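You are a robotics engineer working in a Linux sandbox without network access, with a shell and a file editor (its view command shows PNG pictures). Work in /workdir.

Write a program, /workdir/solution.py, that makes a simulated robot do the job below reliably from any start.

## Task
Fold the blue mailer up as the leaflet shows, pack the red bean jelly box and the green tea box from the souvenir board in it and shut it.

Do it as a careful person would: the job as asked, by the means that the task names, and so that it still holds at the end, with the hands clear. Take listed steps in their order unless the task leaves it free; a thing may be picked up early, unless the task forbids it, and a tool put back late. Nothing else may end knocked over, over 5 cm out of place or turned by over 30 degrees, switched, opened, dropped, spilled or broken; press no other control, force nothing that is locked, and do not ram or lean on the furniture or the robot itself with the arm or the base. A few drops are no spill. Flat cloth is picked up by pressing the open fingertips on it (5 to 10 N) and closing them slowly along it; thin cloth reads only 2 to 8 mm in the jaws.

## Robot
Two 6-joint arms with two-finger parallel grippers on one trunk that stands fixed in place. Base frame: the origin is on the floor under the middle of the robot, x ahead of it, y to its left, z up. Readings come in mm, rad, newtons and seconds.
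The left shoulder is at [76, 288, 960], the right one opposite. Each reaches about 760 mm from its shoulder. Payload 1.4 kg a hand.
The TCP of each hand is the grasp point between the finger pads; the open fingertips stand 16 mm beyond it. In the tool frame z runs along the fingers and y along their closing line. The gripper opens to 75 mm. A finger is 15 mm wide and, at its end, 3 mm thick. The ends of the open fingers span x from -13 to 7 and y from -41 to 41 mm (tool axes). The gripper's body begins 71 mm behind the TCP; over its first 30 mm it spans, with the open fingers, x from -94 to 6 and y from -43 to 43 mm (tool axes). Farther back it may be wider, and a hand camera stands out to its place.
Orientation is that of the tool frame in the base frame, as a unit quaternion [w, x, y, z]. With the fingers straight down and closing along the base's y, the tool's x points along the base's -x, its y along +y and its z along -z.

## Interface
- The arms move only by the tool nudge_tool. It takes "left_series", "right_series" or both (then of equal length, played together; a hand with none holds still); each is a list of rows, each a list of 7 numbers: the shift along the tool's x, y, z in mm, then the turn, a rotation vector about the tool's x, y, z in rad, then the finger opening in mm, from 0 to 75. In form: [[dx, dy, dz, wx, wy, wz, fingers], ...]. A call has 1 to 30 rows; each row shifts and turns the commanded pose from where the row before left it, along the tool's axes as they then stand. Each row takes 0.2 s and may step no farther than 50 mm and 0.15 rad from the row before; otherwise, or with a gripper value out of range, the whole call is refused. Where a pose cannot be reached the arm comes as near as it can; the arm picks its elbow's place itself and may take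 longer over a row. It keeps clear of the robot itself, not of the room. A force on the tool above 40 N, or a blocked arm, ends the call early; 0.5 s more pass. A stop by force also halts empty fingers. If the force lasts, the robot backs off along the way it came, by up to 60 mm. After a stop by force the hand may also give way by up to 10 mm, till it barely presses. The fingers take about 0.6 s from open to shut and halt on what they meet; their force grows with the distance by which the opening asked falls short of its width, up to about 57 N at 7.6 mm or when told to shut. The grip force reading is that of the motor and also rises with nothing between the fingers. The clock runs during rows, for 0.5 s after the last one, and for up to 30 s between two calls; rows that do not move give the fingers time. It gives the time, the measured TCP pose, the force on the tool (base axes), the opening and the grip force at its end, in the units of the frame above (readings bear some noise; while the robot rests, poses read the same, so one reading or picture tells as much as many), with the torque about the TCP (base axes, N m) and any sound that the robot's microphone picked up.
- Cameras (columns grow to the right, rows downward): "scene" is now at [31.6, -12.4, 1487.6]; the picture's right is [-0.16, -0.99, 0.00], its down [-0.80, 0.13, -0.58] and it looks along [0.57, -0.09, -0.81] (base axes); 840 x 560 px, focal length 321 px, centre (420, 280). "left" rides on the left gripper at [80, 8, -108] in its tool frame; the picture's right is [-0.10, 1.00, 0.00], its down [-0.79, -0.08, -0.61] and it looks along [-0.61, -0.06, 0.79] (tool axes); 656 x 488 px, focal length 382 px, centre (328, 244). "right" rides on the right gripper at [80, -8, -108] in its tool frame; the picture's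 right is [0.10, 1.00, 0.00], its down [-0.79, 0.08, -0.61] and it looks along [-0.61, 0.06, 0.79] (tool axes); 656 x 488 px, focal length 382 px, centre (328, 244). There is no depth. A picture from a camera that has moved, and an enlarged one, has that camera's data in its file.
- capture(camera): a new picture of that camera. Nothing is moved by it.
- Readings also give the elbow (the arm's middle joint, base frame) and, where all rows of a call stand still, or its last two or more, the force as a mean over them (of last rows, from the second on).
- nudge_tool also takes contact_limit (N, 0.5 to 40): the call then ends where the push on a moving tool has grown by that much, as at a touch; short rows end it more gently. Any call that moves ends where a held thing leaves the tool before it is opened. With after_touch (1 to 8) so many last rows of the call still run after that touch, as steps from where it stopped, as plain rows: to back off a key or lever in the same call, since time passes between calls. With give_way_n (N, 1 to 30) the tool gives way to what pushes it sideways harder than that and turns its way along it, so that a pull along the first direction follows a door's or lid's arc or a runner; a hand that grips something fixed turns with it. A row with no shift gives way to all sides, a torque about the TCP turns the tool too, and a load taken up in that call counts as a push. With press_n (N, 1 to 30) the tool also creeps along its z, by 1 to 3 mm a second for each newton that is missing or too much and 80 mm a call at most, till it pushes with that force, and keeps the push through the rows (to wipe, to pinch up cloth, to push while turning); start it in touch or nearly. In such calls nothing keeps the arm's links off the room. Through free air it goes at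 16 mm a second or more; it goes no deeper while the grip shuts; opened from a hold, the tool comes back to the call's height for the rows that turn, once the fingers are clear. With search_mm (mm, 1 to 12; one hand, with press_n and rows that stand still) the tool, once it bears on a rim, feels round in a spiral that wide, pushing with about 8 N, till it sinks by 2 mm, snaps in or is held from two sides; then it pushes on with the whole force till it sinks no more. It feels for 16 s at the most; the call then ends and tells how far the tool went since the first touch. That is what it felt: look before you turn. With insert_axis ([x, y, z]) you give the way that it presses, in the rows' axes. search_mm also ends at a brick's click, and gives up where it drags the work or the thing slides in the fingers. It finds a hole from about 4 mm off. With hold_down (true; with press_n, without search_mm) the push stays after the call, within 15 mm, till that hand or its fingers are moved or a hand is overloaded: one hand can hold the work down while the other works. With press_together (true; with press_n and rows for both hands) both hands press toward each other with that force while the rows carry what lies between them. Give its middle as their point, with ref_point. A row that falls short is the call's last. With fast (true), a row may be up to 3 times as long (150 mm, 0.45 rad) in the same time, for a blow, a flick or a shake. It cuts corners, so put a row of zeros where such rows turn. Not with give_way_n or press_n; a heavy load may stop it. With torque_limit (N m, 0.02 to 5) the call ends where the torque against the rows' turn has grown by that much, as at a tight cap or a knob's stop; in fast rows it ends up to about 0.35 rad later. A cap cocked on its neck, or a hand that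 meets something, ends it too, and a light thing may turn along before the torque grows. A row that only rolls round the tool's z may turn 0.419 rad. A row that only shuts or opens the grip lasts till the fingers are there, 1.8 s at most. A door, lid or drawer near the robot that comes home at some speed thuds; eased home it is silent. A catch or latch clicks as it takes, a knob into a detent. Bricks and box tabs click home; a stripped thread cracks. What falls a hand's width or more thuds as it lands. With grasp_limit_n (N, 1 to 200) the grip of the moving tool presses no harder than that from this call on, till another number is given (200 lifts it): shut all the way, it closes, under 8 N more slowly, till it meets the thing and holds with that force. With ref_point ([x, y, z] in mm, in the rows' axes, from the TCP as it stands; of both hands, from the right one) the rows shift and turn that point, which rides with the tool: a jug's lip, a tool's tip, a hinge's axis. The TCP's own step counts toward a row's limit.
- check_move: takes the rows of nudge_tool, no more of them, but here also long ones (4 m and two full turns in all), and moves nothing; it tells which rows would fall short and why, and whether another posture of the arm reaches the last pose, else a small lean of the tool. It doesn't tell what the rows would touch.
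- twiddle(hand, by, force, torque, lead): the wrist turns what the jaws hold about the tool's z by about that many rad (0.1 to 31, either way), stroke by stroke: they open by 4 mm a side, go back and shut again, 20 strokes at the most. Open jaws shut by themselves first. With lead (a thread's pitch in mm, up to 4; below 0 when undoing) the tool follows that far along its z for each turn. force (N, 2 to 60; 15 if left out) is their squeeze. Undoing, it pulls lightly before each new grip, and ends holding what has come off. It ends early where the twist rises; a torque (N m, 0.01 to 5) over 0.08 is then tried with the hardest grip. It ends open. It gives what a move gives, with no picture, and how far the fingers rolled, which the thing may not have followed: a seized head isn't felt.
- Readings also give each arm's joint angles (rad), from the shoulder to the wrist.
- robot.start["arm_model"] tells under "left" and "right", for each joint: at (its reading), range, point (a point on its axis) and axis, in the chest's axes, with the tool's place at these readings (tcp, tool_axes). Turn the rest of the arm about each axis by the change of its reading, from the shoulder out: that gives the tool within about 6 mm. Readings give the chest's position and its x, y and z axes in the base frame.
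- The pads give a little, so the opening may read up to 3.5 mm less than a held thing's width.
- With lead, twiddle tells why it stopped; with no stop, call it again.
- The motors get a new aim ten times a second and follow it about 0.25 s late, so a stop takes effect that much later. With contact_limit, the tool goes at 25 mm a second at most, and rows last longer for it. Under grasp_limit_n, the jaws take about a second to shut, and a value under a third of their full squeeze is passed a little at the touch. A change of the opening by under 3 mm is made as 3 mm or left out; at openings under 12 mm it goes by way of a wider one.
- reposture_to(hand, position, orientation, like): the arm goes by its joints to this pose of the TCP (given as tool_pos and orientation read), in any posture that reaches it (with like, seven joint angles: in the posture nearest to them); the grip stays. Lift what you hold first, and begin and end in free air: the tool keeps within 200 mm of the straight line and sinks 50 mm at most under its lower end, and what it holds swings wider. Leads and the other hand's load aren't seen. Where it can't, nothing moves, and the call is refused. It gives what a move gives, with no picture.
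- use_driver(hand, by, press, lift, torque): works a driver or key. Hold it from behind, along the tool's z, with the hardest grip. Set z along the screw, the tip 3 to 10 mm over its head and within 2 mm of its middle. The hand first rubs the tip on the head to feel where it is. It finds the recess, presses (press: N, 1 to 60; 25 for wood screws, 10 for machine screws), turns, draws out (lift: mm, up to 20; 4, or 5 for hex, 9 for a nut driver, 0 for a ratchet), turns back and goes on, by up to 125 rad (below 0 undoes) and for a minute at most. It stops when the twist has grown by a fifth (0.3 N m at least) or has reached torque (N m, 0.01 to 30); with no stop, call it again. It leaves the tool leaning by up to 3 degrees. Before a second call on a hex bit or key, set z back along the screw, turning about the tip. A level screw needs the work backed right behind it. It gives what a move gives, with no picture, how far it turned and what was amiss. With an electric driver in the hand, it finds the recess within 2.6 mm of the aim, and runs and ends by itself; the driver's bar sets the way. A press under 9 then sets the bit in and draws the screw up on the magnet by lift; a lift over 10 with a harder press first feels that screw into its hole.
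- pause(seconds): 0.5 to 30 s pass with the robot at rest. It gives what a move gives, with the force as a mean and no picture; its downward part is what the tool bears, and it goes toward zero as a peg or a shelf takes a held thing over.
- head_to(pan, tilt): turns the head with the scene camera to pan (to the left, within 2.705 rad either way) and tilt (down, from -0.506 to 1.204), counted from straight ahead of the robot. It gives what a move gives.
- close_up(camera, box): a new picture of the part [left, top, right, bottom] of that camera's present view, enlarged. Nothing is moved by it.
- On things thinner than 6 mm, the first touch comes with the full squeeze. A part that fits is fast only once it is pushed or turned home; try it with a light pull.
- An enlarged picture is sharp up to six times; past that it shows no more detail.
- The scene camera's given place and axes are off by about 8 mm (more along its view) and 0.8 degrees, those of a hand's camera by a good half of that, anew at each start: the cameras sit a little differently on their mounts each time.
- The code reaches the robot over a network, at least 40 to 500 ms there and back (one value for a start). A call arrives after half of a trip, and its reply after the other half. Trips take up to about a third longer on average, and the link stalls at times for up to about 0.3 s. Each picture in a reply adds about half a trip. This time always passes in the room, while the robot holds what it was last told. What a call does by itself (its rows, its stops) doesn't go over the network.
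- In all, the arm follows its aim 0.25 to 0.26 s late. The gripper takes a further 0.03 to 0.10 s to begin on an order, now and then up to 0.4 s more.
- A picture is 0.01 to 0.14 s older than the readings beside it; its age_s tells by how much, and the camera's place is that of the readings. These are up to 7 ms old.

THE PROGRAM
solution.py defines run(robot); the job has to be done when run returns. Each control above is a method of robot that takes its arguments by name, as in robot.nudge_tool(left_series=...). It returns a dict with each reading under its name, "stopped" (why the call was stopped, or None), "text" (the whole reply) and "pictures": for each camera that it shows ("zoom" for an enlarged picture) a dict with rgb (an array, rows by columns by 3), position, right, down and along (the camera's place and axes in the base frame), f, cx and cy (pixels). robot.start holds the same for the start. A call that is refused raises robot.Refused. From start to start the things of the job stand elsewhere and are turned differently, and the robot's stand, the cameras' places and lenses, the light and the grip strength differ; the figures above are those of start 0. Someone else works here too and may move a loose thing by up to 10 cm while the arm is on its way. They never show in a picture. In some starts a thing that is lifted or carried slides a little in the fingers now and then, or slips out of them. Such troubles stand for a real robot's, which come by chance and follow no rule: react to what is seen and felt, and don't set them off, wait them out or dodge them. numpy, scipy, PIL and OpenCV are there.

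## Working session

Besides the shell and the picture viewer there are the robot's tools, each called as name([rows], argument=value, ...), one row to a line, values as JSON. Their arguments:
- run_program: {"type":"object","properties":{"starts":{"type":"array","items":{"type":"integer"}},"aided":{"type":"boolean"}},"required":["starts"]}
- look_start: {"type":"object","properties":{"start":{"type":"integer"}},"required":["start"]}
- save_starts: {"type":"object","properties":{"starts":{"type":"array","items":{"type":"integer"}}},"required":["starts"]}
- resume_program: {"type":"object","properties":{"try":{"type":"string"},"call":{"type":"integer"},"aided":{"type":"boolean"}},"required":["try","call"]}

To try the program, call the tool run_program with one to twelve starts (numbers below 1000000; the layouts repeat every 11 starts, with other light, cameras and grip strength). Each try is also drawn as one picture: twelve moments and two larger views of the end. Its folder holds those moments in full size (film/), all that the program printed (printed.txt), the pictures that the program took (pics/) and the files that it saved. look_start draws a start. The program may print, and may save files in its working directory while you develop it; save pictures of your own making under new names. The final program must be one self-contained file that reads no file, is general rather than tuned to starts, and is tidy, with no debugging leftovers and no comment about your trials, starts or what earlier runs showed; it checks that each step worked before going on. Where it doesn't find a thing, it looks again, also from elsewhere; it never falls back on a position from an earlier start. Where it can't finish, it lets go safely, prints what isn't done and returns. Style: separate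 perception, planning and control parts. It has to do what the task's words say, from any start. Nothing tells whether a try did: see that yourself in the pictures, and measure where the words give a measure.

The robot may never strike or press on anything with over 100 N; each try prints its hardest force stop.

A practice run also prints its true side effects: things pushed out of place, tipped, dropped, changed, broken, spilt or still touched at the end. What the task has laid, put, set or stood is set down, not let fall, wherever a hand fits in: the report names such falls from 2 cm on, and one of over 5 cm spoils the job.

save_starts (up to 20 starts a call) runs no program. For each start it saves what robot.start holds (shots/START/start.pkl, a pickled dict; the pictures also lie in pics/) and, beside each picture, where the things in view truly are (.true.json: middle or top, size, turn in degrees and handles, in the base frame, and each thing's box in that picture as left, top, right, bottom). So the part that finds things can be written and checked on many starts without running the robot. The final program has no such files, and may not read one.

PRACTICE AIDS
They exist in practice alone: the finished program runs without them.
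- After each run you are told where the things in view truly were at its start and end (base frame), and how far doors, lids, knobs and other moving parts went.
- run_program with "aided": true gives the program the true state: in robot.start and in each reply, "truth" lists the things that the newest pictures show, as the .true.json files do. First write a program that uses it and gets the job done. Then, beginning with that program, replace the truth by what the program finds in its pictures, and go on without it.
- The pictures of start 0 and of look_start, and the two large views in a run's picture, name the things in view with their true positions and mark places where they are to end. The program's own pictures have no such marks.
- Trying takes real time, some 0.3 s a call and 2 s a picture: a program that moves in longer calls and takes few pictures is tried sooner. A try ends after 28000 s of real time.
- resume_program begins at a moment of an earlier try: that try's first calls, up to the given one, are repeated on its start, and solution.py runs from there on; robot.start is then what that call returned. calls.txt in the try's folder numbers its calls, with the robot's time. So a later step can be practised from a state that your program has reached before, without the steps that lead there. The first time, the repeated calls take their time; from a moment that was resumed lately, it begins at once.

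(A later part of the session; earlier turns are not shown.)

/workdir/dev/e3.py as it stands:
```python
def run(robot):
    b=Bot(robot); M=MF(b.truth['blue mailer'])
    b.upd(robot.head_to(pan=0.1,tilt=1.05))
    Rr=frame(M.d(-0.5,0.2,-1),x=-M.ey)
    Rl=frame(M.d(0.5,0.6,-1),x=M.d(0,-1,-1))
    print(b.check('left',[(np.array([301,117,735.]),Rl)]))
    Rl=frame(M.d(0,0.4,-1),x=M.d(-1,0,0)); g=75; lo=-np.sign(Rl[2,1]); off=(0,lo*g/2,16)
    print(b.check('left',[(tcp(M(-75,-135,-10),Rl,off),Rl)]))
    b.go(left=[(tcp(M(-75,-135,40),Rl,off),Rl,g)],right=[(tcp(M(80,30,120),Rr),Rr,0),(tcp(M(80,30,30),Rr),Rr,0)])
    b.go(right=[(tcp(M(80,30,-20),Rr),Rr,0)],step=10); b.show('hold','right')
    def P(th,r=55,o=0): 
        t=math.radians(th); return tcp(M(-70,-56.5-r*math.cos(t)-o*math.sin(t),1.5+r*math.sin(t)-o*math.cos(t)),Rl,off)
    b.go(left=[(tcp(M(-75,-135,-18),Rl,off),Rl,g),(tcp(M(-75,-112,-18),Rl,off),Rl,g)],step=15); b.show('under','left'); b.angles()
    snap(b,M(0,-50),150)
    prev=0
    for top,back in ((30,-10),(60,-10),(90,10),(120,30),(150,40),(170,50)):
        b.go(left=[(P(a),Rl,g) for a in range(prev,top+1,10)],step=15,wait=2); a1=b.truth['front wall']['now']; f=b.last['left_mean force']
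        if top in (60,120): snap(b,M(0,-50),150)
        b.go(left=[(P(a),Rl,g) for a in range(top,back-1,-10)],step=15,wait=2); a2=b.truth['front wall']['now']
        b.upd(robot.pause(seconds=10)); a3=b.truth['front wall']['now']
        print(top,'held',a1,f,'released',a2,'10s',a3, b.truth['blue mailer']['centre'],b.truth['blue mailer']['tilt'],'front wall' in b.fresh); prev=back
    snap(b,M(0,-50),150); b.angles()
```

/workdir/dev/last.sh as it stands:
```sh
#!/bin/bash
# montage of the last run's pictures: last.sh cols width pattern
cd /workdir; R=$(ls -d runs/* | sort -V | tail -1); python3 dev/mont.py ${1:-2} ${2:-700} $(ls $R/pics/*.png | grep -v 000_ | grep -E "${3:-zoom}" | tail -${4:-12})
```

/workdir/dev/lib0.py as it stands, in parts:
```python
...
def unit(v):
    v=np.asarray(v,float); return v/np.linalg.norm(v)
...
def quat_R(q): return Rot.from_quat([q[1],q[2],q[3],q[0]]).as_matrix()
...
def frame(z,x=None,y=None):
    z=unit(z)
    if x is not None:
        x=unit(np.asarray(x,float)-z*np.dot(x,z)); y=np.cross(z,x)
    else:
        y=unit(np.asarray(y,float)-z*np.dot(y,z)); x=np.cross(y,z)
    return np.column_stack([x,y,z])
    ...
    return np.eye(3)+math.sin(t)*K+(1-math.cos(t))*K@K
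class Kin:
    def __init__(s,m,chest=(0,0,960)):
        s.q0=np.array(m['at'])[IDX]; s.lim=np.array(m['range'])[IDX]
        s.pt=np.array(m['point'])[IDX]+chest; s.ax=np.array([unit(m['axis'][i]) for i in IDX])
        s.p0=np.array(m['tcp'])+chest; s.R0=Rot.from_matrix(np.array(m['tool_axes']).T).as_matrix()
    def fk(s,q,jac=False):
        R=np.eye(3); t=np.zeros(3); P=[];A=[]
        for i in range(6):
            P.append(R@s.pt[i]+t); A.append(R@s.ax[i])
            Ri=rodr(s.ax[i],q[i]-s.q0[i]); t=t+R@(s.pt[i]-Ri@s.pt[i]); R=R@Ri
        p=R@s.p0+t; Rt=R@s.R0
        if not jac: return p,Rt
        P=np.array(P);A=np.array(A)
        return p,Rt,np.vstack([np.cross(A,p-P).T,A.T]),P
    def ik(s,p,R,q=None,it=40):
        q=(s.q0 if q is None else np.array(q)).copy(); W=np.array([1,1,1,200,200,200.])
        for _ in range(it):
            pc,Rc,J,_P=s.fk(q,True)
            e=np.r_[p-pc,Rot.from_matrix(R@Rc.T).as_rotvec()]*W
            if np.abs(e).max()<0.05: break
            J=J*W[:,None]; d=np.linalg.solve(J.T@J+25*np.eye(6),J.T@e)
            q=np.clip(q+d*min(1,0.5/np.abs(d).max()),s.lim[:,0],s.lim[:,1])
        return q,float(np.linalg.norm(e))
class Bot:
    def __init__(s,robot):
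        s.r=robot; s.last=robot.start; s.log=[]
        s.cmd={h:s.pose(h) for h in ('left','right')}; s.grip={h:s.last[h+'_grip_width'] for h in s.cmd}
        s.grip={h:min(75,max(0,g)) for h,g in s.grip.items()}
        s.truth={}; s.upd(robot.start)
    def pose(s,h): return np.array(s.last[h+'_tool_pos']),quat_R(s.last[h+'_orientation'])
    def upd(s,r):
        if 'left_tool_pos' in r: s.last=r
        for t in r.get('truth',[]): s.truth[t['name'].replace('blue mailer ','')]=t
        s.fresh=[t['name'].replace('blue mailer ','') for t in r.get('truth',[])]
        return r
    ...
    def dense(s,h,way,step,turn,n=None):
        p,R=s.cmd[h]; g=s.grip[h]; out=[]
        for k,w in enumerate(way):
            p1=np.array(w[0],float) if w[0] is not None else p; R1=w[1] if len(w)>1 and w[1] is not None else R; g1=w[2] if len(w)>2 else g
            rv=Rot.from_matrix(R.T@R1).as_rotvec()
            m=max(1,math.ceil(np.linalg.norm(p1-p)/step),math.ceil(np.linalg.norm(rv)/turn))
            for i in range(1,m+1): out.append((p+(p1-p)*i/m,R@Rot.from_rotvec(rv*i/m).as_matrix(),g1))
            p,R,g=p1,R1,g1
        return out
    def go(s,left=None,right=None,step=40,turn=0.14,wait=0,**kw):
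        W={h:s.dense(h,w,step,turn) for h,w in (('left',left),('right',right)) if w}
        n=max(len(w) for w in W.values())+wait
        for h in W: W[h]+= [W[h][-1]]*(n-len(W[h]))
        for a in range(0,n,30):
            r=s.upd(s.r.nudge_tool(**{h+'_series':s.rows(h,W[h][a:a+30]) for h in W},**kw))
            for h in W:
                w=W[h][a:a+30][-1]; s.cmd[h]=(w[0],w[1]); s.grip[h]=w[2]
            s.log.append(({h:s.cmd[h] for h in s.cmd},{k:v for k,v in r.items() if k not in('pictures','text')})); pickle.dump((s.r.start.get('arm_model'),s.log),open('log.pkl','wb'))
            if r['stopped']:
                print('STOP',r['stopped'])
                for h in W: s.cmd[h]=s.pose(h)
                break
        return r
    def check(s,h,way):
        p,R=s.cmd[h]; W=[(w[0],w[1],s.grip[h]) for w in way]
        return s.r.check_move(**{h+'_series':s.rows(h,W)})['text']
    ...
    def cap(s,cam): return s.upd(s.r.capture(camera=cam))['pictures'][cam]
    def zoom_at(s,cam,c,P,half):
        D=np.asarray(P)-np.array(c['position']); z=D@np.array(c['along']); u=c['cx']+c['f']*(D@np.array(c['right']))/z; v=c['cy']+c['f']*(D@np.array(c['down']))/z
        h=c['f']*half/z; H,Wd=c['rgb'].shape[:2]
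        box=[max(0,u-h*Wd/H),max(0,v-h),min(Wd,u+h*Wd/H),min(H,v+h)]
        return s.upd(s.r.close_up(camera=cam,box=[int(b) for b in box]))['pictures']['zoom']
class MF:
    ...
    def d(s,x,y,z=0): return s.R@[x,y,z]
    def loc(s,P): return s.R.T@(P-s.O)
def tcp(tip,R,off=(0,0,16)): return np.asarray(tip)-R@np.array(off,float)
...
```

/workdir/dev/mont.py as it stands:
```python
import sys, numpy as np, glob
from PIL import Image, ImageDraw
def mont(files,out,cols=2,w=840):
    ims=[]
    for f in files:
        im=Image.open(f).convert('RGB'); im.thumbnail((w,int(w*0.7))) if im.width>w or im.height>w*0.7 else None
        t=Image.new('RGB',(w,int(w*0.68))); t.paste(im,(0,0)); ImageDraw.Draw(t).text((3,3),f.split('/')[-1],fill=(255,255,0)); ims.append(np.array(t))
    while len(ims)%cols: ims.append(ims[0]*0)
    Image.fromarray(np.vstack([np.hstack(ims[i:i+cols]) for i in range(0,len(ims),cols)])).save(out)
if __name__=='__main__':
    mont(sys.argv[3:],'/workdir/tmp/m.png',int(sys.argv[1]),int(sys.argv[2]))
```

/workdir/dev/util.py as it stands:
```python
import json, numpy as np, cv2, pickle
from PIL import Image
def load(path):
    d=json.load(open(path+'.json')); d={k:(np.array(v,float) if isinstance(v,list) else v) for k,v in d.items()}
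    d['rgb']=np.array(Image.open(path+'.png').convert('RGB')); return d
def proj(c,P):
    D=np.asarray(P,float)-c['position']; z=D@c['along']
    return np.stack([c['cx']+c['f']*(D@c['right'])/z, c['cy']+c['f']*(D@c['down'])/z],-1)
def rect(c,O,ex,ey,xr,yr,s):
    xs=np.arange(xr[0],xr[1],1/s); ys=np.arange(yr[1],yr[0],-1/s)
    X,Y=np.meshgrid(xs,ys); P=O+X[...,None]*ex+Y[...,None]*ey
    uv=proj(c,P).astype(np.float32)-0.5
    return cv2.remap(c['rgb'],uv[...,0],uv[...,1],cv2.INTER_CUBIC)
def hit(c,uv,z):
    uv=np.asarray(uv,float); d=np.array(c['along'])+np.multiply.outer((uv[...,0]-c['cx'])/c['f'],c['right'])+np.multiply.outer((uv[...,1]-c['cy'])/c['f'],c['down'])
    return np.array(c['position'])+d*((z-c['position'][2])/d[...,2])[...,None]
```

run_program(starts=[0], aided=true)

```text
start 0: the program ran to its end; ended at 117 s after 29 calls; force stops 0; side effects: none; picture: runs/007_start0/film.png
truly, at the start (base frame, mm): blue mailer middle [442.0, 122.0, 744.0], turned -74.0 degrees; red bean jelly box middle [491.0, -261.0, 760.0], turned -116.0 degrees; blue mailer inside top [446.0, 123.0, 746.0], turned -74.0 degrees; green tea box middle [579.0, -303.0, 759.0], turned -116.0 degrees; blue mailer front wall middle [357.0, 97.0, 744.0], turned to 0.0 degrees (shut 90.0, open 0.0); blue mailer right front ear middle [390.0, -13.0, 744.0], turned to -0.0 degrees (shut 90.0, open 0.0); blue mailer left front ear middle [326.0, 208.0, 744.0], turned to -0.0 degrees (shut 90.0, open 0.0); blue mailer right outer wall middle [477.0, 1.0, 744.0], turned to -0.0 degrees (shut 90.0, open 0.0); blue mailer left outer wall middle [407.0, 243.0, 744.0], turned to -0.0 degrees (shut 90.0, open 0.0); blue mailer right wall top middle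 [487.0, -33.0, 744.0], turned to 0.0 degrees (shut 90.0, open 0.0); blue mailer left wall top middle [397.0, 277.0, 744.0], turned to 0.0 degrees (shut 90.0, open 0.0); blue mailer back wall middle [528.0, 147.0, 744.0], turned to -0.0 degrees (shut 90.0, open 0.0); blue mailer right inner wall middle [497.0, -67.0, 744.0], turned to 0.0 degrees (shut 90.0, open 0.0); blue mailer left inner wall middle [387.0, 311.0, 744.0], turned to 0.0 degrees (shut 90.0, open 0.0); blue mailer right back ear middle [558.0, 36.0, 744.0], turned to 0.0 degrees (shut 90.0, open 0.0); blue mailer left back ear middle [494.0, 257.0, 744.0], turned to 0.0 degrees (shut 90.0, open 0.0)
truly, at the end (base frame, mm): blue mailer middle [448.0, 123.0, 745.0], turned -74.0 degrees; red bean jelly box middle [491.0, -261.0, 760.0], turned -116.0 degrees; blue mailer inside top [452.0, 124.0, 746.0], turned -74.0 degrees; green tea box middle [579.0, -303.0, 759.0], turned -116.0 degrees; blue mailer right outer wall middle [482.0, 2.0, 745.0], turned to -0.1 degrees (shut 90.0, open 0.0); blue mailer left front ear middle [332.0, 210.0, 745.0], turned to 0.0 degrees (shut 90.0, open 0.0); blue mailer right wall top middle [492.0, -33.0, 745.0], turned to 0.0 degrees (shut 90.0, open 0.0); blue mailer front wall middle [362.0, 99.0, 745.0], turned to -0.5 degrees (shut 90.0, open 0.0); blue mailer right back ear middle [563.0, 36.0, 744.0], turned to 0.0 degrees (shut 90.0, open 0.0); blue mailer left outer wall middle [414.0, 244.0, 745.0], turned to 0.4 degrees (shut 90.0, open 0.0); blue mailer right inner wall middle [501.0, -67.0, 744.0], turned to 0.0 degrees (shut 90.0, open 0.0); blue mailer right front ear middle [395.0, -11.0, 745.0], turned to -0.0 degrees (shut 90.0, open 0.0);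 blue mailer left wall top middle [404.0, 279.0, 745.0], turned to 0.0 degrees (shut 90.0, open 0.0); blue mailer back wall middle [534.0, 147.0, 744.0], turned to 0.0 degrees (shut 90.0, open 0.0); blue mailer left inner wall middle [394.0, 313.0, 745.0], turned to 0.0 degrees (shut 90.0, open 0.0); blue mailer right lid wing middle [646.0, 69.0, 744.0], turned to 0.0 degrees (shut 90.0, open 0.0)
truly, parts that move: blue mailer front wall turns from 90 (shut) to 0 (open) degrees: 0 at the start, -2.8 to 0 on the way, -0.5 at the end; blue mailer right front ear turns from 90 (shut) to 0 (open) degrees: -0 at the start, -0 to -0 on the way, -0 at the end; blue mailer left front ear turns from 90 (shut) to 0 (open) degrees: -0 at the start, -0 to -0 on the way, 0 at the end; blue mailer right outer wall turns from 90 (shut) to 0 (open) degrees: -0 at the start, -0.3 to -0 on the way, -0.1 at the end; blue mailer left outer wall turns from 90 (shut) to 0 (open) degrees: -0 at the start, -0 to 0.4 on the way, 0.4 at the end; blue mailer right wall top turns from 90 (shut) to 0 (open) degrees: 0 at the start, 0 to 0 on the way, 0 at the end; blue mailer left wall top turns from 90 (shut) to 0 (open) degrees: 0 at the start, 0 to 0 on the way, 0 at the end; blue mailer back wall turns from 90 (shut) to 0 (open) degrees: -0 at the start, -0.3 to -0 on the way, 0 at the end
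left hand would fall short: row 1 (row 1: the arm would meet the robot's body; short by 61.0 mm and 0.192 rad; no clear posture reaches the last pose from here; it does with the tool turned by [-0.209, -0.035, -0.14] rad about the base axes)
every row is in reach
hold t=8.0 r p=[488.   38.9 815.8] err=[-4.1 -6.9 79.2] rerr=[-1.3  0.8  0.1] F=[ 0.2 -0.4 -0.6] g=0.0/43.3
under t=10.0 l p=[339.8 172.1 755.8] err=[-1.6  0.9  2.5] rerr=[0.4 0.2 0.2] F=[-4.1  2.7  3.1] g=75.0/0.1
 BW=-0  FW=0  LFE=-0  LIW=0  LOW=-0  LWT=0  RBE=0  RFE=-0  RIW=0  RLW=0  ROW=-0  RWT=0 | M [442.0, 122.0, 744.0] -74.0 0
30 held 0.0 [-1.07, -0.55, -3.15] released -2.6 10s -2.6 [448.0, 123.0, 747.0] 1 True
60 held -0.4 [-1.5, 0.38, -3.05] released -2.8 10s -2.8 [448.0, 123.0, 748.0] 1 True
90 held -0.5 [-4.61, 2.25, 0.95] released -0.5 10s -0.5 [448.0, 123.0, 745.0] 0 True
120 held -0.5 [-4.96, 1.87, 0.83] released -0.5 10s -0.5 [448.0, 123.0, 745.0] 0 True
150 held -0.5 [-5.65, 2.19, 1.34] released -0.5 10s -0.5 [448.0, 123.0, 745.0] 0 True
170 held -0.5 [-3.69, 0.88, 1.28] released -0.5 10s -0.5 [448.0, 123.0, 745.0] 0 True
 BW=0  FW=-0  LFE=0  LIW=0  LOW=0  LWT=0  RBE=0  RFE=-0  RIW=0  RLW=0  ROW=-0  RWT=0 | M [448.0, 123.0, 745.0] -74.0 0
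```

```bash
cd /workdir; dev/last.sh 2 600
```

```text
(no output)
```

View /workdir/tmp/m.png

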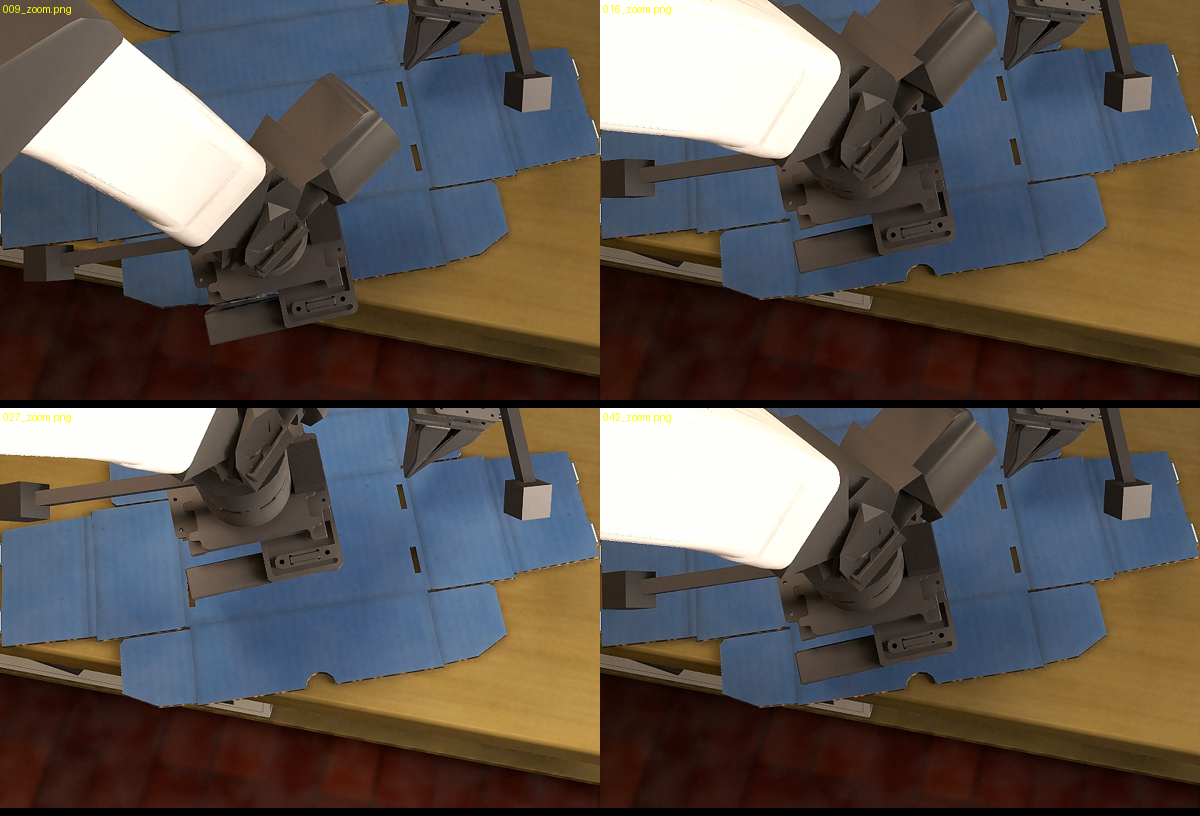

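```bash
cd /workdir; python3 - <<'EOF'
import pickle, numpy as np
np.set_printoptions(precision=1,suppress=True)
am,L=pickle.load(open('runs/007_start0/log.pkl','rb'))
base=set(L[-1][1])
for c,r in L[:6]:
    print({k:r[k] for k in r if k not in base}, r['time_s'])
    for h in c: print('  ',h,c[h][0],r[h+'_tool_pos'],r[h+'_joint angles'])
print(base)
EOF
```

```text
{'right hand out of reach, approached as far as the arm can': "row 15 (row 15: the arm can't take that pose from this posture; short by 4.0 mm and 0.0 rad)", "right joints allow a turn about the tool's z of": [1.745, 0.0]} 6.1
   left [319.3 164.8 811.3] [319.9, 164.1, 810.5] [0.737, 0.286, 0.0, 2.292, 0.367, 1.883, -0.578]
   right [492.1  45.8 786.6] [493.1, 41.1, 878.5] [0.529, 1.248, 0.0, 0.326, 1.248, 1.187, 0.346]
{"right joints allow a turn about the tool's z of": [1.745, -2.443]} 8.0
   left [319.3 164.8 811.3] [319.9, 164.1, 810.5] [0.737, 0.286, 0.0, 2.292, 0.367, 1.883, -0.578]
   right [492.1  45.8 736.6] [488.0, 38.9, 815.8] [0.529, 1.206, 0.0, 0.658, 0.997, 1.187, 0.349]
{} 10.0
   left [341.4 171.2 753.3] [339.8, 172.1, 755.8] [0.679, 0.492, 0.0, 2.307, 0.124, 1.883, -0.644]
   right [492.1  45.8 736.6] [488.2, 38.7, 815.9] [0.529, 1.206, 0.0, 0.658, 0.997, 1.187, 0.347]
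{} 13.2
   left [350.4 168.5 800.3] [347.0, 170.4, 795.7] [0.668, 0.382, 0.0, 2.238, 0.309, 1.881, -0.658]
   right [492.1  45.8 736.6] [488.2, 38.7, 816.0] [0.529, 1.206, 0.0, 0.658, 0.997, 1.187, 0.347]
{} 15.5
   left [344.1 166.7 763.2] [346.7, 167.3, 775.6] [0.677, 0.442, 0.0, 2.265, 0.209, 1.883, -0.649]
   right [492.1  45.8 736.6] [488.2, 38.7, 816.0] [0.529, 1.206, 0.0, 0.658, 0.997, 1.187, 0.347]
{} 29.1
   left [369.7 174.1 820.4] [365.5, 176.4, 815.0] [0.62, 0.358, 0.0, 2.171, 0.384, 1.871, -0.705]
   right [492.1  45.8 736.6] [488.2, 38.7, 816.0] [0.529, 1.206, 0.0, 0.658, 0.997, 1.187, 0.347]
{'right_elbow', 'right_tool_pos', "left joints allow a turn about the tool's z of", 'left_grip_width', 'left_grasp_force', 'right_force', 'chest axes', 'truth', 'right_wrist_torque', 'head pan, tilt', 'time_s', 'right_joint angles', 'left_mean force', 'right_grip_width', 'left_wrist_torque', 'stopped', 'right_orientation', 'chest position', 'right_mean force', 'right_grasp_force', 'left_force', 'left_joint angles', 'left_elbow', 'left_orientation', 'left_tool_pos'}
```

```bash
cd /workdir; python3 - <<'EOF'
s=open('dev/lib0.py').read()
a=s.index('class Kin:'); e=s.index('class Bot:')
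s=s[:a]+'''class Kin:
    """q = azimuth, shoulder, elbow, wrist pitch, wrist yaw, roll (same signs for both arms)"""
    L0,L1,L2,L3,BEND=20.,264.,252.3,73.9,-0.2401
    OFF=np.array([44.1,0,166.3])
    LO=np.array([-2.5,-1.53,0.27,-1.53,-1.53,-2.05]); HI=np.array([2.5,2.05,3.05,1.53,1.53,2.05])
    def __init__(s,h):
        s.sg=1 if h=='left' else -1; s.base=np.array([60.,300*s.sg,960])
    def from_reading(s,j): return np.array([-s.sg*j[0],j[1],j[3],j[4],s.sg*(j[5]-math.pi/2),-s.sg*j[6]])
    def fk(s,q,jac=False):
        er=np.array([math.cos(q[0]),math.sin(q[0]),0]); et=np.cross(Z,er); d=lambda f: math.cos(f)*Z+math.sin(f)*er
        S=s.base+s.L0*er; E=S+s.L1*d(q[1]); J4=E+s.L2*d(q[1]+q[2]+s.BEND); f=q[1]+q[2]+q[3]; W=J4+s.L3*d(f); n=d(f-math.pi/2)
        z=d(f)*math.cos(q[4])+et*math.sin(q[4]); x=-n*math.cos(q[5])-np.cross(z,n)*math.sin(q[5])
        R=np.column_stack([x,np.cross(z,x),z]); p=W+R@s.OFF
        if not jac: return p,R
        P=np.array([s.base,S,E,J4,W,W]); A=np.array([Z,et,et,et,n,z])
        return p,R,np.vstack([np.cross(A,p-P).T,A.T]),P
    def ik(s,p,R):
        W=p-R@s.OFF-s.base; az=math.atan2(W[1],W[0]); er=np.array([math.cos(az),math.sin(az),0]); et=np.array([-er[1],er[0],0]); z=R[:,2]
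        yaw=math.asin(max(-1,min(1,z@et))); f=math.atan2(z@er,z[2]); f+=2*math.pi*(f<-0.5)
        r=W@er-s.L0-s.L3*math.sin(f); h=W[2]-s.L3*math.cos(f); D=math.hypot(r,h)
        c=(D*D-s.L1**2-s.L2**2)/(2*s.L1*s.L2); over=max(0,D-s.L1-s.L2)/100; e=math.acos(max(-1,min(1,c)))
        q2=math.atan2(r,h)-math.atan2(s.L2*math.sin(e),s.L1+s.L2*math.cos(e)); q3=e-s.BEND
        n=math.sin(f)*Z-math.cos(f)*er; roll=math.atan2(-np.cross(z,n)@R[:,0],-n@R[:,0])
        q=np.array([az,q2,q3,f-q2-q3,yaw,roll])
        return q,float(min((q-s.LO).min(),(s.HI-q).min())-over)
KIN={h:Kin(h) for h in ('left','right')}
'''+s[e:]
s=s.replace("""            if r['stopped']:
                print('STOP',r['stopped'])""","""            short=[(k,r[k]) for k in r if 'out of reach' in k]
            if r['stopped'] or short:
                print('STOP',r['stopped'],short)""")
s=s.replace("""            p1=np.array(w[0],float) if""","""            if isinstance(w[0],str):
                q0,_=KIN[h].ik(p,R); q1,m=KIN[h].ik(np.array(w[1]),w[2]); g=w[3]
                if m<0: raise RuntimeError(f'unreachable {h} {w[1]} {q1}')
                for n in range(1,200):
                    T=[KIN[h].fk(q0+(q1-q0)*i/n) for i in range(n+1)]
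                    if all(np.linalg.norm(a[0]-b_[0])<45 and np.linalg.norm(Rot.from_matrix(a[1].T@b_[1]).as_rotvec())<0.145 for a,b_ in zip(T,T[1:])): break
                out+=[(a,b_,g) for a,b_ in T[1:]]; p,R=T[-1]; continue
            p1=np.array(w[0],float) if""")
s=s.replace("""            p,R,g=p1,R1,g1
        return out""","""            p,R,g=p1,R1,g1
        for p,R,g in out:
            q,m=KIN[h].ik(p,R)
            if m<0: raise RuntimeError(f'unreachable {h} {p} {np.round(q,2).tolist()}')
        return out""")
open('dev/lib0.py','w').write(s)
EOF
python3 - <<'EOF'
import sys; sys.path.insert(0,'dev')
from lib0 import *
np.set_printoptions(precision=3,suppress=True)
am,L=pickle.load(open('runs/007_start0/log.pkl','rb'))
rows=[]
for c,r in L:
    for h in c:
        K=KIN[h]; q=K.from_reading(r[h+'_joint angles']); p,R,J,_=K.fk(q,True)
        pm=np.array(r[h+'_tool_pos']); Rm=quat_R(r[h+'_orientation'])
        q2,m=K.ik(pm,Rm)
        if h=='left':
            qc,_=K.ik(*c[h]); J[:3]/=1000; tau=J.T@np.r_[r.get(h+'_mean force',r[h+'_force']),r[h+'_wrist_torque']]
            print(h,p-pm,np.abs(q2-q).max().round(4),q2-qc,tau)
            rows.append((q2-qc,tau))
D=np.array([a for a,b in rows]);T=np.array([b for a,b in rows])
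print([np.polyfit(D[:,i],T[:,i],1).round(2) for i in range(6)])
EOF
```

```text
left [-0.015 -0.026  0.021] 0.0011 [ 0.006  0.01  -0.015  0.014 -0.011 -0.006] [-0.142 -0.181 -1.101 -0.698 -0.17   0.016]
left [-0.015 -0.026  0.021] 0.0011 [ 0.006  0.01  -0.015  0.014 -0.011 -0.006] [-0.201 -0.38  -1.141 -0.638 -0.094  0.046]
left [-0.226  0.3   -0.124] 0.0026 [-0.003 -0.008 -0.002  0.019  0.005 -0.006] [ 0.272  0.172  1.695  1.097  0.26  -0.105]
left [0.344 0.259 0.34 ] 0.0013 [-0.004  0.015  0.003  0.001  0.005 -0.004] [-0.246  0.911  0.723  0.084 -0.327 -0.156]
left [ 0.001  0.35  -0.15 ] 0.0028 [ 0.004 -0.035 -0.017  0.052  0.005  0.003] [-0.048 -2.523 -0.57   0.62   0.382  0.069]
left [-0.119 -0.447  0.172] 0.0017 [-0.005  0.012  0.011 -0.006  0.008 -0.009] [-0.01   1.062  1.136  0.317 -0.193 -0.161]
left [-0.52   0.46  -0.461] 0.0017 [ 0.003 -0.038 -0.012  0.045 -0.001  0.004] [-0.039 -2.595 -0.968  0.424  0.414  0.126]
left [-0.408  0.439 -0.312] 0.0018 [-0.007 -0.007  0.01  -0.009  0.008 -0.011] [ 0.285  0.319  1.664  1.077  0.152 -0.215]
left [-0.072  0.106  0.053] 0.0007 [ 0.008 -0.014 -0.008  0.015 -0.01   0.007] [ 0.338 -0.746 -0.509 -0.037  0.294  0.092]
left [-0.344  0.053 -0.61 ] 0.0016 [-0.004 -0.01   0.01   0.006  0.006 -0.006] [ 0.158  0.465  1.809  1.18   0.084 -0.177]
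left [-0.03  -0.074  0.173] 0.0018 [ 0.011 -0.006 -0.014  0.006 -0.01   0.009] [ 0.153 -0.816 -0.859 -0.221  0.222  0.142]
left [-0.059  0.092  0.038] 0.0025 [-0.004 -0.013  0.014  0.008  0.007 -0.01 ] [ 0.29   0.506  2.058  1.353  0.185 -0.202]
left [-0.134  0.399 -0.084] 0.0031 [ 0.006  0.008 -0.013  0.009 -0.007  0.003] [ 0.109 -0.408 -0.858 -0.417  0.093  0.151]
left [-0.16   0.129 -0.216] 0.0023 [-0.005 -0.005  0.004  0.007  0.007 -0.009] [ 0.048  0.214  1.213  0.823  0.097 -0.181]
left [-0.001 -0.012 -0.084] 0.0015 [ 0.009  0.01  -0.008  0.009 -0.01   0.007] [-0.092 -0.359 -1.405 -0.853 -0.045  0.168]
[array([-6.54,  0.07]), array([48.75, -0.06]), array([105.73,   0.55]), array([0.12, 0.27]), array([2.13, 0.09]), array([19.04,  0.02])]
```

```bash
cd /workdir; python3 - <<'EOF'
s=open('dev/e3.py').read()
s=s.replace("Rr=frame(M.d(-0.5,0.2,-1),x=-M.ey)","Rr=frame([0.4,0.4,-1],x=[-1,-1,0])")
s=s.replace("""    print(b.check('left',[(np.array([301,117,735.]),Rl)]))\n""","")
s=s.replace("right=[(tcp(M(80,30,120),Rr),Rr,0),","right=[('j',tcp(M(80,30,120),Rr),Rr,0),")
s=s.replace("left=[(tcp(M(-75,-135,40),Rl,off),Rl,g)]","left=[('j',tcp(M(-75,-135,40),Rl,off),Rl,g)]")
s=s.replace("b.go(left=[(tcp(M(-75,-135,-18),Rl,off),Rl,g),(tcp(M(-75,-112,-18),Rl,off),Rl,g)],step=15)","b.go(left=[(tcp(M(-75,-135,-15),Rl,off),Rl,g),(tcp(M(-75,-110,-15),Rl,off),Rl,g),(P(10,52),Rl,g)],step=5)")
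s=s.replace("prev=0","prev=10").replace("((30,-10),(60,-10),(90,10),","((60,20),(90,20),").replace("r=55","r=50")
open('dev/e3.py','w').write(s)
EOF
cat dev/lib0.py dev/e3.py > solution.py
```

```text
(no output)
```

run_program(starts=[0], aided=true)

```text
start 0: the program ran to its end; ended at 104 s after 25 calls; force stops 0; side effects: parcel is still touched; picture: runs/008_start0/film.png
truly, at the start (base frame, mm): blue mailer middle [442.0, 122.0, 744.0], turned -74.0 degrees; red bean jelly box middle [491.0, -261.0, 760.0], turned -116.0 degrees; blue mailer inside top [446.0, 123.0, 746.0], turned -74.0 degrees; green tea box middle [579.0, -303.0, 759.0], turned -116.0 degrees; blue mailer front wall middle [357.0, 97.0, 744.0], turned to 0.0 degrees (shut 90.0, open 0.0); blue mailer right front ear middle [390.0, -13.0, 744.0], turned to -0.0 degrees (shut 90.0, open 0.0); blue mailer left front ear middle [326.0, 208.0, 744.0], turned to -0.0 degrees (shut 90.0, open 0.0); blue mailer right outer wall middle [477.0, 1.0, 744.0], turned to -0.0 degrees (shut 90.0, open 0.0); blue mailer left outer wall middle [407.0, 243.0, 744.0], turned to -0.0 degrees (shut 90.0, open 0.0); blue mailer right wall top middle [487.0, -33.0, 744.0], turned to 0.0 degrees (shut 90.0, open 0.0); blue mailer left wall top middle [397.0, 277.0, 744.0], turned to 0.0 degrees (shut 90.0, open 0.0); blue mailer back wall middle [528.0, 147.0, 744.0], turned to -0.0 degrees (shut 90.0, open 0.0); blue mailer right inner wall middle [497.0, -67.0, 744.0], turned to 0.0 degrees (shut 90.0, open 0.0); blue mailer left inner wall middle [387.0, 311.0, 744.0], turned to 0.0 degrees (shut 90.0, open 0.0); blue mailer right back ear middle [558.0, 36.0, 744.0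], turned to 0.0 degrees (shut 90.0, open 0.0); blue mailer left back ear middle [494.0, 257.0, 744.0], turned to 0.0 degrees (shut 90.0, open 0.0)
truly, at the end (base frame, mm): blue mailer middle [447.0, 127.0, 744.0], turned -74.0 degrees; red bean jelly box middle [491.0, -261.0, 760.0], turned -116.0 degrees; blue mailer inside top [451.0, 128.0, 746.0], turned -74.0 degrees; green tea box middle [579.0, -303.0, 759.0], turned -116.0 degrees; blue mailer right outer wall middle [483.0, 6.0, 744.0], turned to 0.0 degrees (shut 90.0, open 0.0); blue mailer right back ear middle [564.0, 41.0, 744.0], turned to 0.0 degrees (shut 90.0, open 0.0); blue mailer left front ear middle [331.0, 212.0, 745.0], turned to -0.0 degrees (shut 90.0, open 0.0); blue mailer right wall top middle [493.0, -29.0, 744.0], turned to -0.0 degrees (shut 90.0, open 0.0); blue mailer front wall middle [362.0, 102.0, 745.0], turned to 1.1 degrees (shut 90.0, open 0.0); blue mailer back wall middle [533.0, 152.0, 744.0], turned to 0.0 degrees (shut 90.0, open 0.0); blue mailer left outer wall middle [412.0, 248.0, 744.0], turned to -0.0 degrees (shut 90.0, open 0.0); blue mailer right front ear middle [396.0, -8.0, 745.0], turned to -0.0 degrees (shut 90.0, open 0.0); blue mailer right inner wall middle [503.0, -63.0, 744.0], turned to 0.0 degrees (shut 90.0, open 0.0); blue mailer left wall top middle [402.0, 282.0, 744.0], turned to 0.0 degrees (shut 90.0, open 0.0); blue mailer right lid wing middle [647.0, 74.0, 744.0], turned to 0.0 degrees (shut 90.0, open 0.0); blue mailer left inner wall middle [392.0, 316.0, 744.0], turned to -0.0 degrees (shut 90.0, open 0.0)
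truly, parts that move: blue mailer front wall turns from 90 (shut) to 0 (open) degrees: 0 at the start, 0 to 1.1 on the way, 1.1 at the end; blue mailer right front ear turns from 90 (shut) to 0 (open) degrees: -0 at the start, -0 to -0 on the way, -0 at the end; blue mailer left front ear turns from 90 (shut) to 0 (open) degrees: -0 at the start, -0 to -0 on the way, -0 at the end; blue mailer right outer wall turns from 90 (shut) to 0 (open) degrees: -0 at the start, -0 to -0 on the way, 0 at the end; blue mailer left outer wall turns from 90 (shut) to 0 (open) degrees: -0 at the start, -0 to -0 on the way, -0 at the end; blue mailer right wall top turns from 90 (shut) to 0 (open) degrees: 0 at the start, 0 to 0 on the way, -0 at the end; blue mailer left wall top turns from 90 (shut) to 0 (open) degrees: 0 at the start, 0 to 0 on the way, 0 at the end; blue mailer back wall turns from 90 (shut) to 0 (open) degrees: -0 at the start, -0 to -0 on the way, 0 at the end
every row is in reach
hold t=8.6 r p=[491.9  52.1 762.8] err=[ 4.6  4.3 26.4] rerr=[ 0.9 -1.8  0.2] F=[-9.1 -7.2  9.3] g=0.0/43.3
under t=14.1 l p=[340.8 172.3 776.2] err=[-6.1  4.7 -5.6] rerr=[1. 1. 0.] F=[ 0.9 -0.9 -4. ] g=75.0/0.1
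 BW=-0  FW=1  LFE=-0  LIW=-0  LOW=-0  LWT=0  RBE=0  RFE=0  RIW=-0  RLW=0  ROW=0  RWT=-0 | M [447.0, 126.0, 744.0] -74.0 0
60 held 1.1 [-1.06, -0.63, -3.29] released 1.1 10s 1.1 [447.0, 126.0, 744.0] 0 True
90 held 1.1 [-4.84, 1.8, 0.64] released 1.1 10s 1.1 [447.0, 126.0, 744.0] 0 True
120 held 1.1 [-4.92, 1.87, 0.98] released 1.1 10s 1.1 [447.0, 126.0, 744.0] 0 True
150 held 1.1 [-4.93, 1.61, 1.21] released 1.1 10s 1.1 [447.0, 127.0, 744.0] 0 True
170 held 1.1 [-3.74, 1.02, 1.67] released 1.1 10s 1.1 [447.0, 127.0, 744.0] 0 True
 BW=0  FW=1  LFE=-0  LIW=-0  LOW=-0  LWT=0  RBE=0  RFE=-0  RIW=0  RLW=0  ROW=0  RWT=-0 | M [447.0, 127.0, 744.0] -74.0 0
```

```bash
cd /workdir; dev/last.sh 2 600
```

```text
(no output)
```

View /workdir/tmp/m.png

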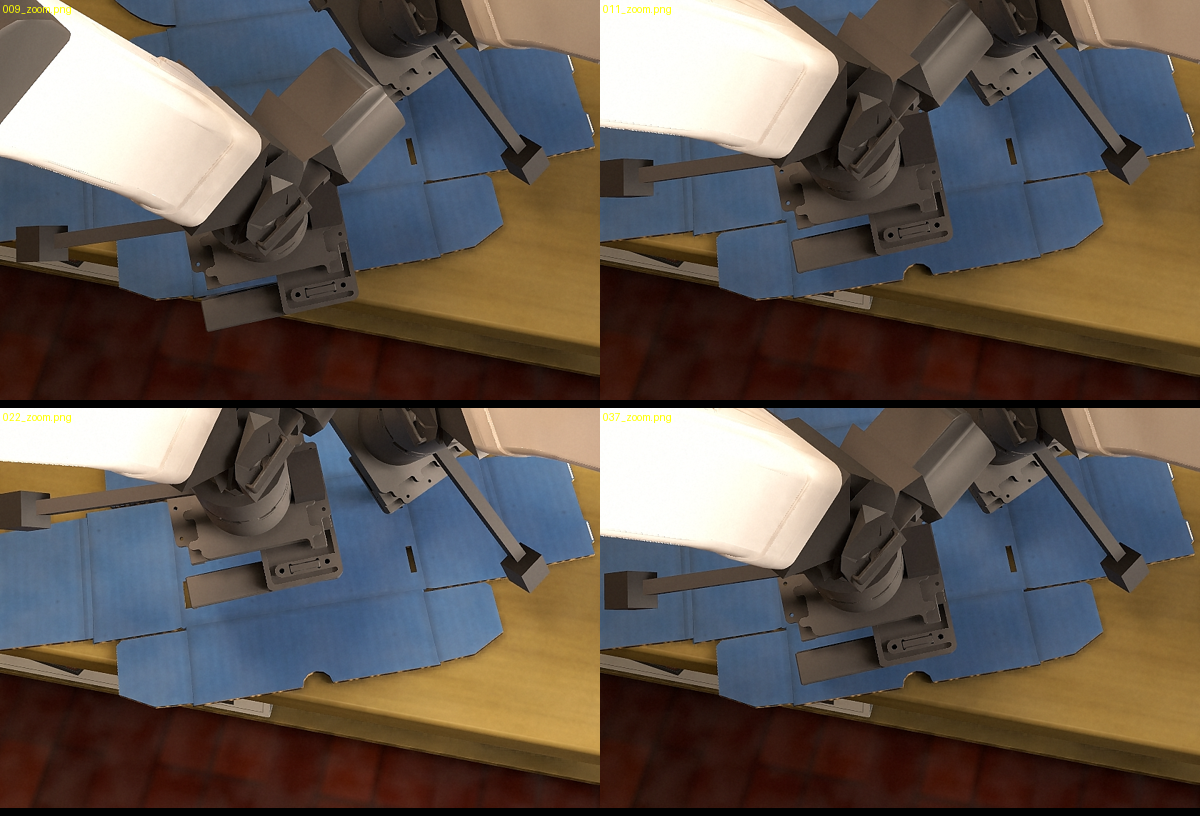

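```bash
cd /workdir; python3 - <<'EOF'
import sys; sys.path.insert(0,'dev')
from util import *; from lib0 import *
from collections import defaultdict
A=defaultdict(list)
for s in range(11):
    T={}
    for c in ('scene','left','right'):
        for t in json.load(open(f'shots/{s}/pics/000_{c}.true.json'))['things']: T[t['name']]=t
    M=MF(T['blue mailer'])
    for n,t in T.items():
        if 'pivot' in t: A[n].append(np.r_[M.loc(t['pivot']),M.loc(t['centre']),t['shut_open']])
for n in sorted(A): print(n[12:],len(A[n]),np.median(A[n],0))
# tiles
c=[load(f'runs/003_start3/pics/00{i}_zoom') for i in range(2,8)]
a=np.radians(-128); ex=np.array([np.cos(a),np.sin(a),0]); ey=np.array([-np.sin(a),np.cos(a),0])
O=np.array([460,40,744.5])+ex*(767-780)/3+ey*(960-937)/3
out=None
for k in c:
    im=rect(k,O,ex,ey,(60,240),(-130,300),4)
    ok=cv2.erode((im.sum(2)>0).astype(np.uint8),np.ones((9,9)))>0
    out=im if out is None else np.where(ok[...,None],im,out)
im=out.copy()
for x in range(60,240,10):
    im[:,(x-60)*4]=im[:,(x-60)*4]*0.7+70; cv2.putText(im,str(x),((x-60)*4,12),0,0.35,(255,255,255))
for y in range(-120,300,10):
    im[(300-y)*4]=im[(300-y)*4]*0.7+70; cv2.putText(im,str(y),(0,(300-y)*4),0,0.35,(255,255,255))
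Image.fromarray(np.hstack([im[:860],im[860:]])).save('tmp/a.png')
EOF
```

```text
back wall 9 [-0.2 56.5  1.5 -0.2 89.2  1.5 90.   0. ]
front wall 11 [  0.  -56.5   1.5   0.3 -88.6   1.5  90.    0. ]
left back ear 8 [ -89.8   89.6    1.5 -115.3   88.     1.5   90.     0. ]
left front ear 11 [ -89.7  -89.7    1.5 -114.7  -87.8    1.5   90.     0. ]
left inner wall 11 [-165.1   -0.1    1.5 -197.    -0.2    1.5   90.     0. ]
left lid wing 3 [ -81.1  175.     1.5 -105.1  176.8    1.5   90.     0. ]
left outer wall 10 [ -93.4   -0.1    1.5 -126.    -0.     1.5   90.     0. ]
left wall top 11 [-158.1    0.     1.5 -161.9   -0.3    1.5   90.     0. ]
lid 2 [  1.2 121.3   1.5   1.4 176.2   1.5  90.    0. ]
right back ear 9 [ 89.4  90.    1.5 114.6  87.8   1.5  90.    0. ]
right front ear 8 [ 90.2 -89.4   1.5 115.2 -87.1   1.5  90.    0. ]
right inner wall 6 [164.8   0.7   1.5 197.    1.1   1.5  90.    0. ]
right lid wing 2 [ 83.1 174.4   1.5 106.8 176.5   1.5  90.    0. ]
right outer wall 8 [ 93.4   0.3   1.5 126.1   0.7   1.5  90.    0. ]
right wall top 7 [158.2   1.3   1.5 161.5   0.7   1.5  90.    0. ]
tuck flap 1 [  1.3 230.7   1.5   1.3 259.9   1.5  90.    0. ]
```

View /workdir/tmp/a.png

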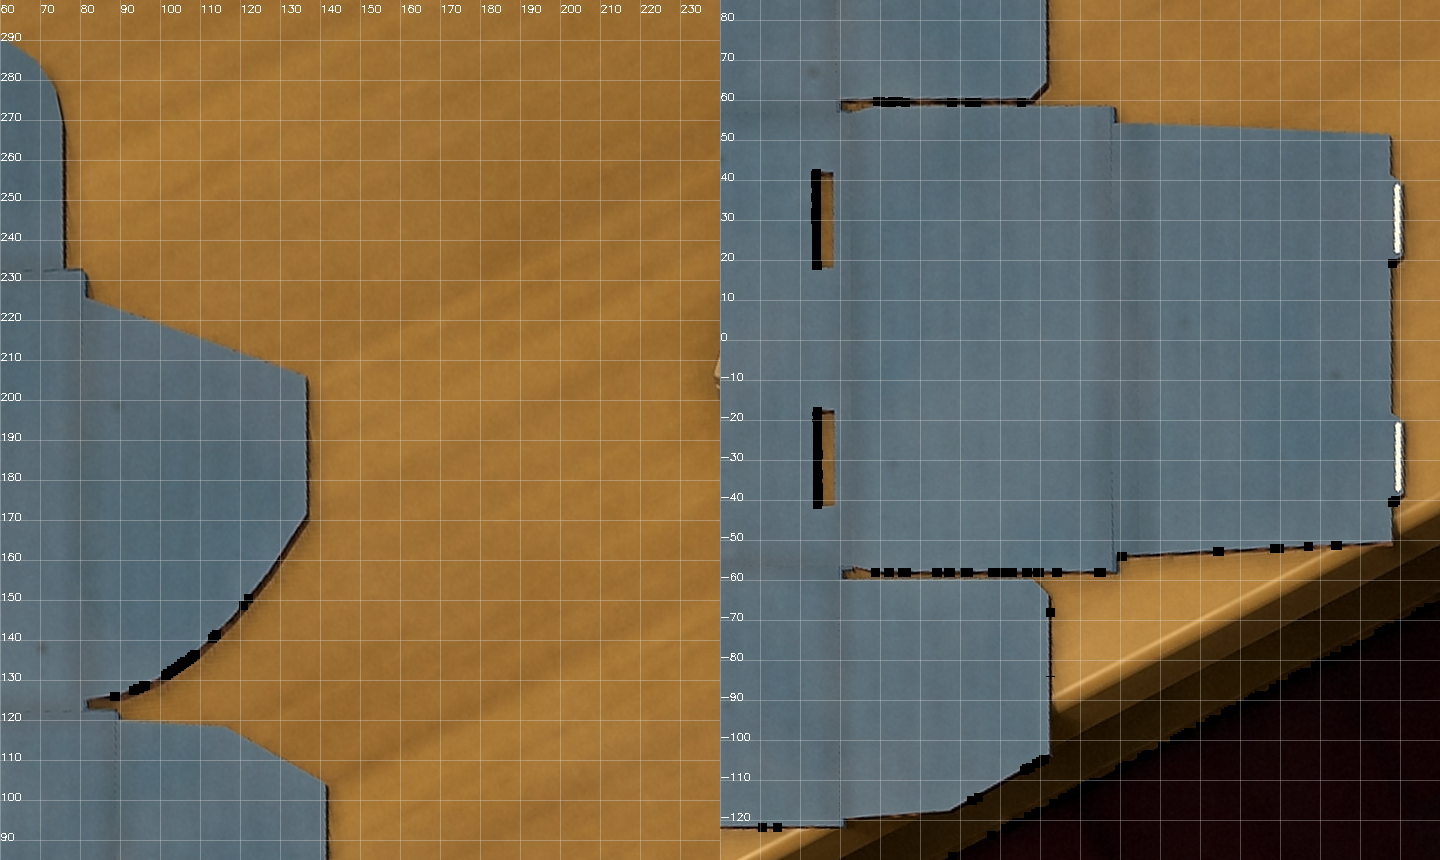

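```bash
cd /workdir; cat > dev/e4.py <<'EOF'
def run(robot):
    b=Bot(robot); M=MF(b.truth['blue mailer']); rng=np.random.default_rng(1); data=[]
    b.upd(robot.head_to(pan=0.0,tilt=1.05))
    park={h:KIN[h].fk(np.array([0.5*KIN[h].sg,0.1,1.7,1.3,0,0])) for h in KIN}
    for h,o in (('left','right'),('right','left')):
        b.go(**{o:[('j',*park[o],75)]})
        n=0
        while n<16:
            tip=M(rng.uniform(-200,200),rng.uniform(-100,100),rng.uniform(70,170))
            z=unit([rng.uniform(-.7,.7),rng.uniform(-.7,.7),-1]); a=rng.uniform(0,6.28)
            R=frame(z,x=[math.cos(a),math.sin(a),0]); q,m=KIN[h].ik(tip,R)
            if m<0.1 or q[2]>2.5: continue
            C=tip+R@[80,0,-108]; d=R@[-.35,0,.93]
            if d[2]>-0.5: continue
            L=M.loc(C+d*(M.O[2]-C[2])/d[2])
            if abs(L[0])>110 or abs(L[1]-30)>90: continue
            n+=1
            b.go(**{h:[('j',tip,R,75)]},wait=1)
            c=b.cap(h); data.append((h,b.cmd[h],{k:v for k,v in b.last.items() if k not in('pictures','truth')},c))
    b.go(right=[('j',*park['right'],75)]); c=b.cap('scene')
    data.append(('scene',None,None,c)); data.append(('zoom',None,None,b.zoom_at('scene',c,M(0,60),260)))
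    pickle.dump((b.truth['blue mailer'],data),open('cal.pkl','wb'))
EOF
cat dev/lib0.py dev/e4.py > solution.py
```

```text
(no output)
```

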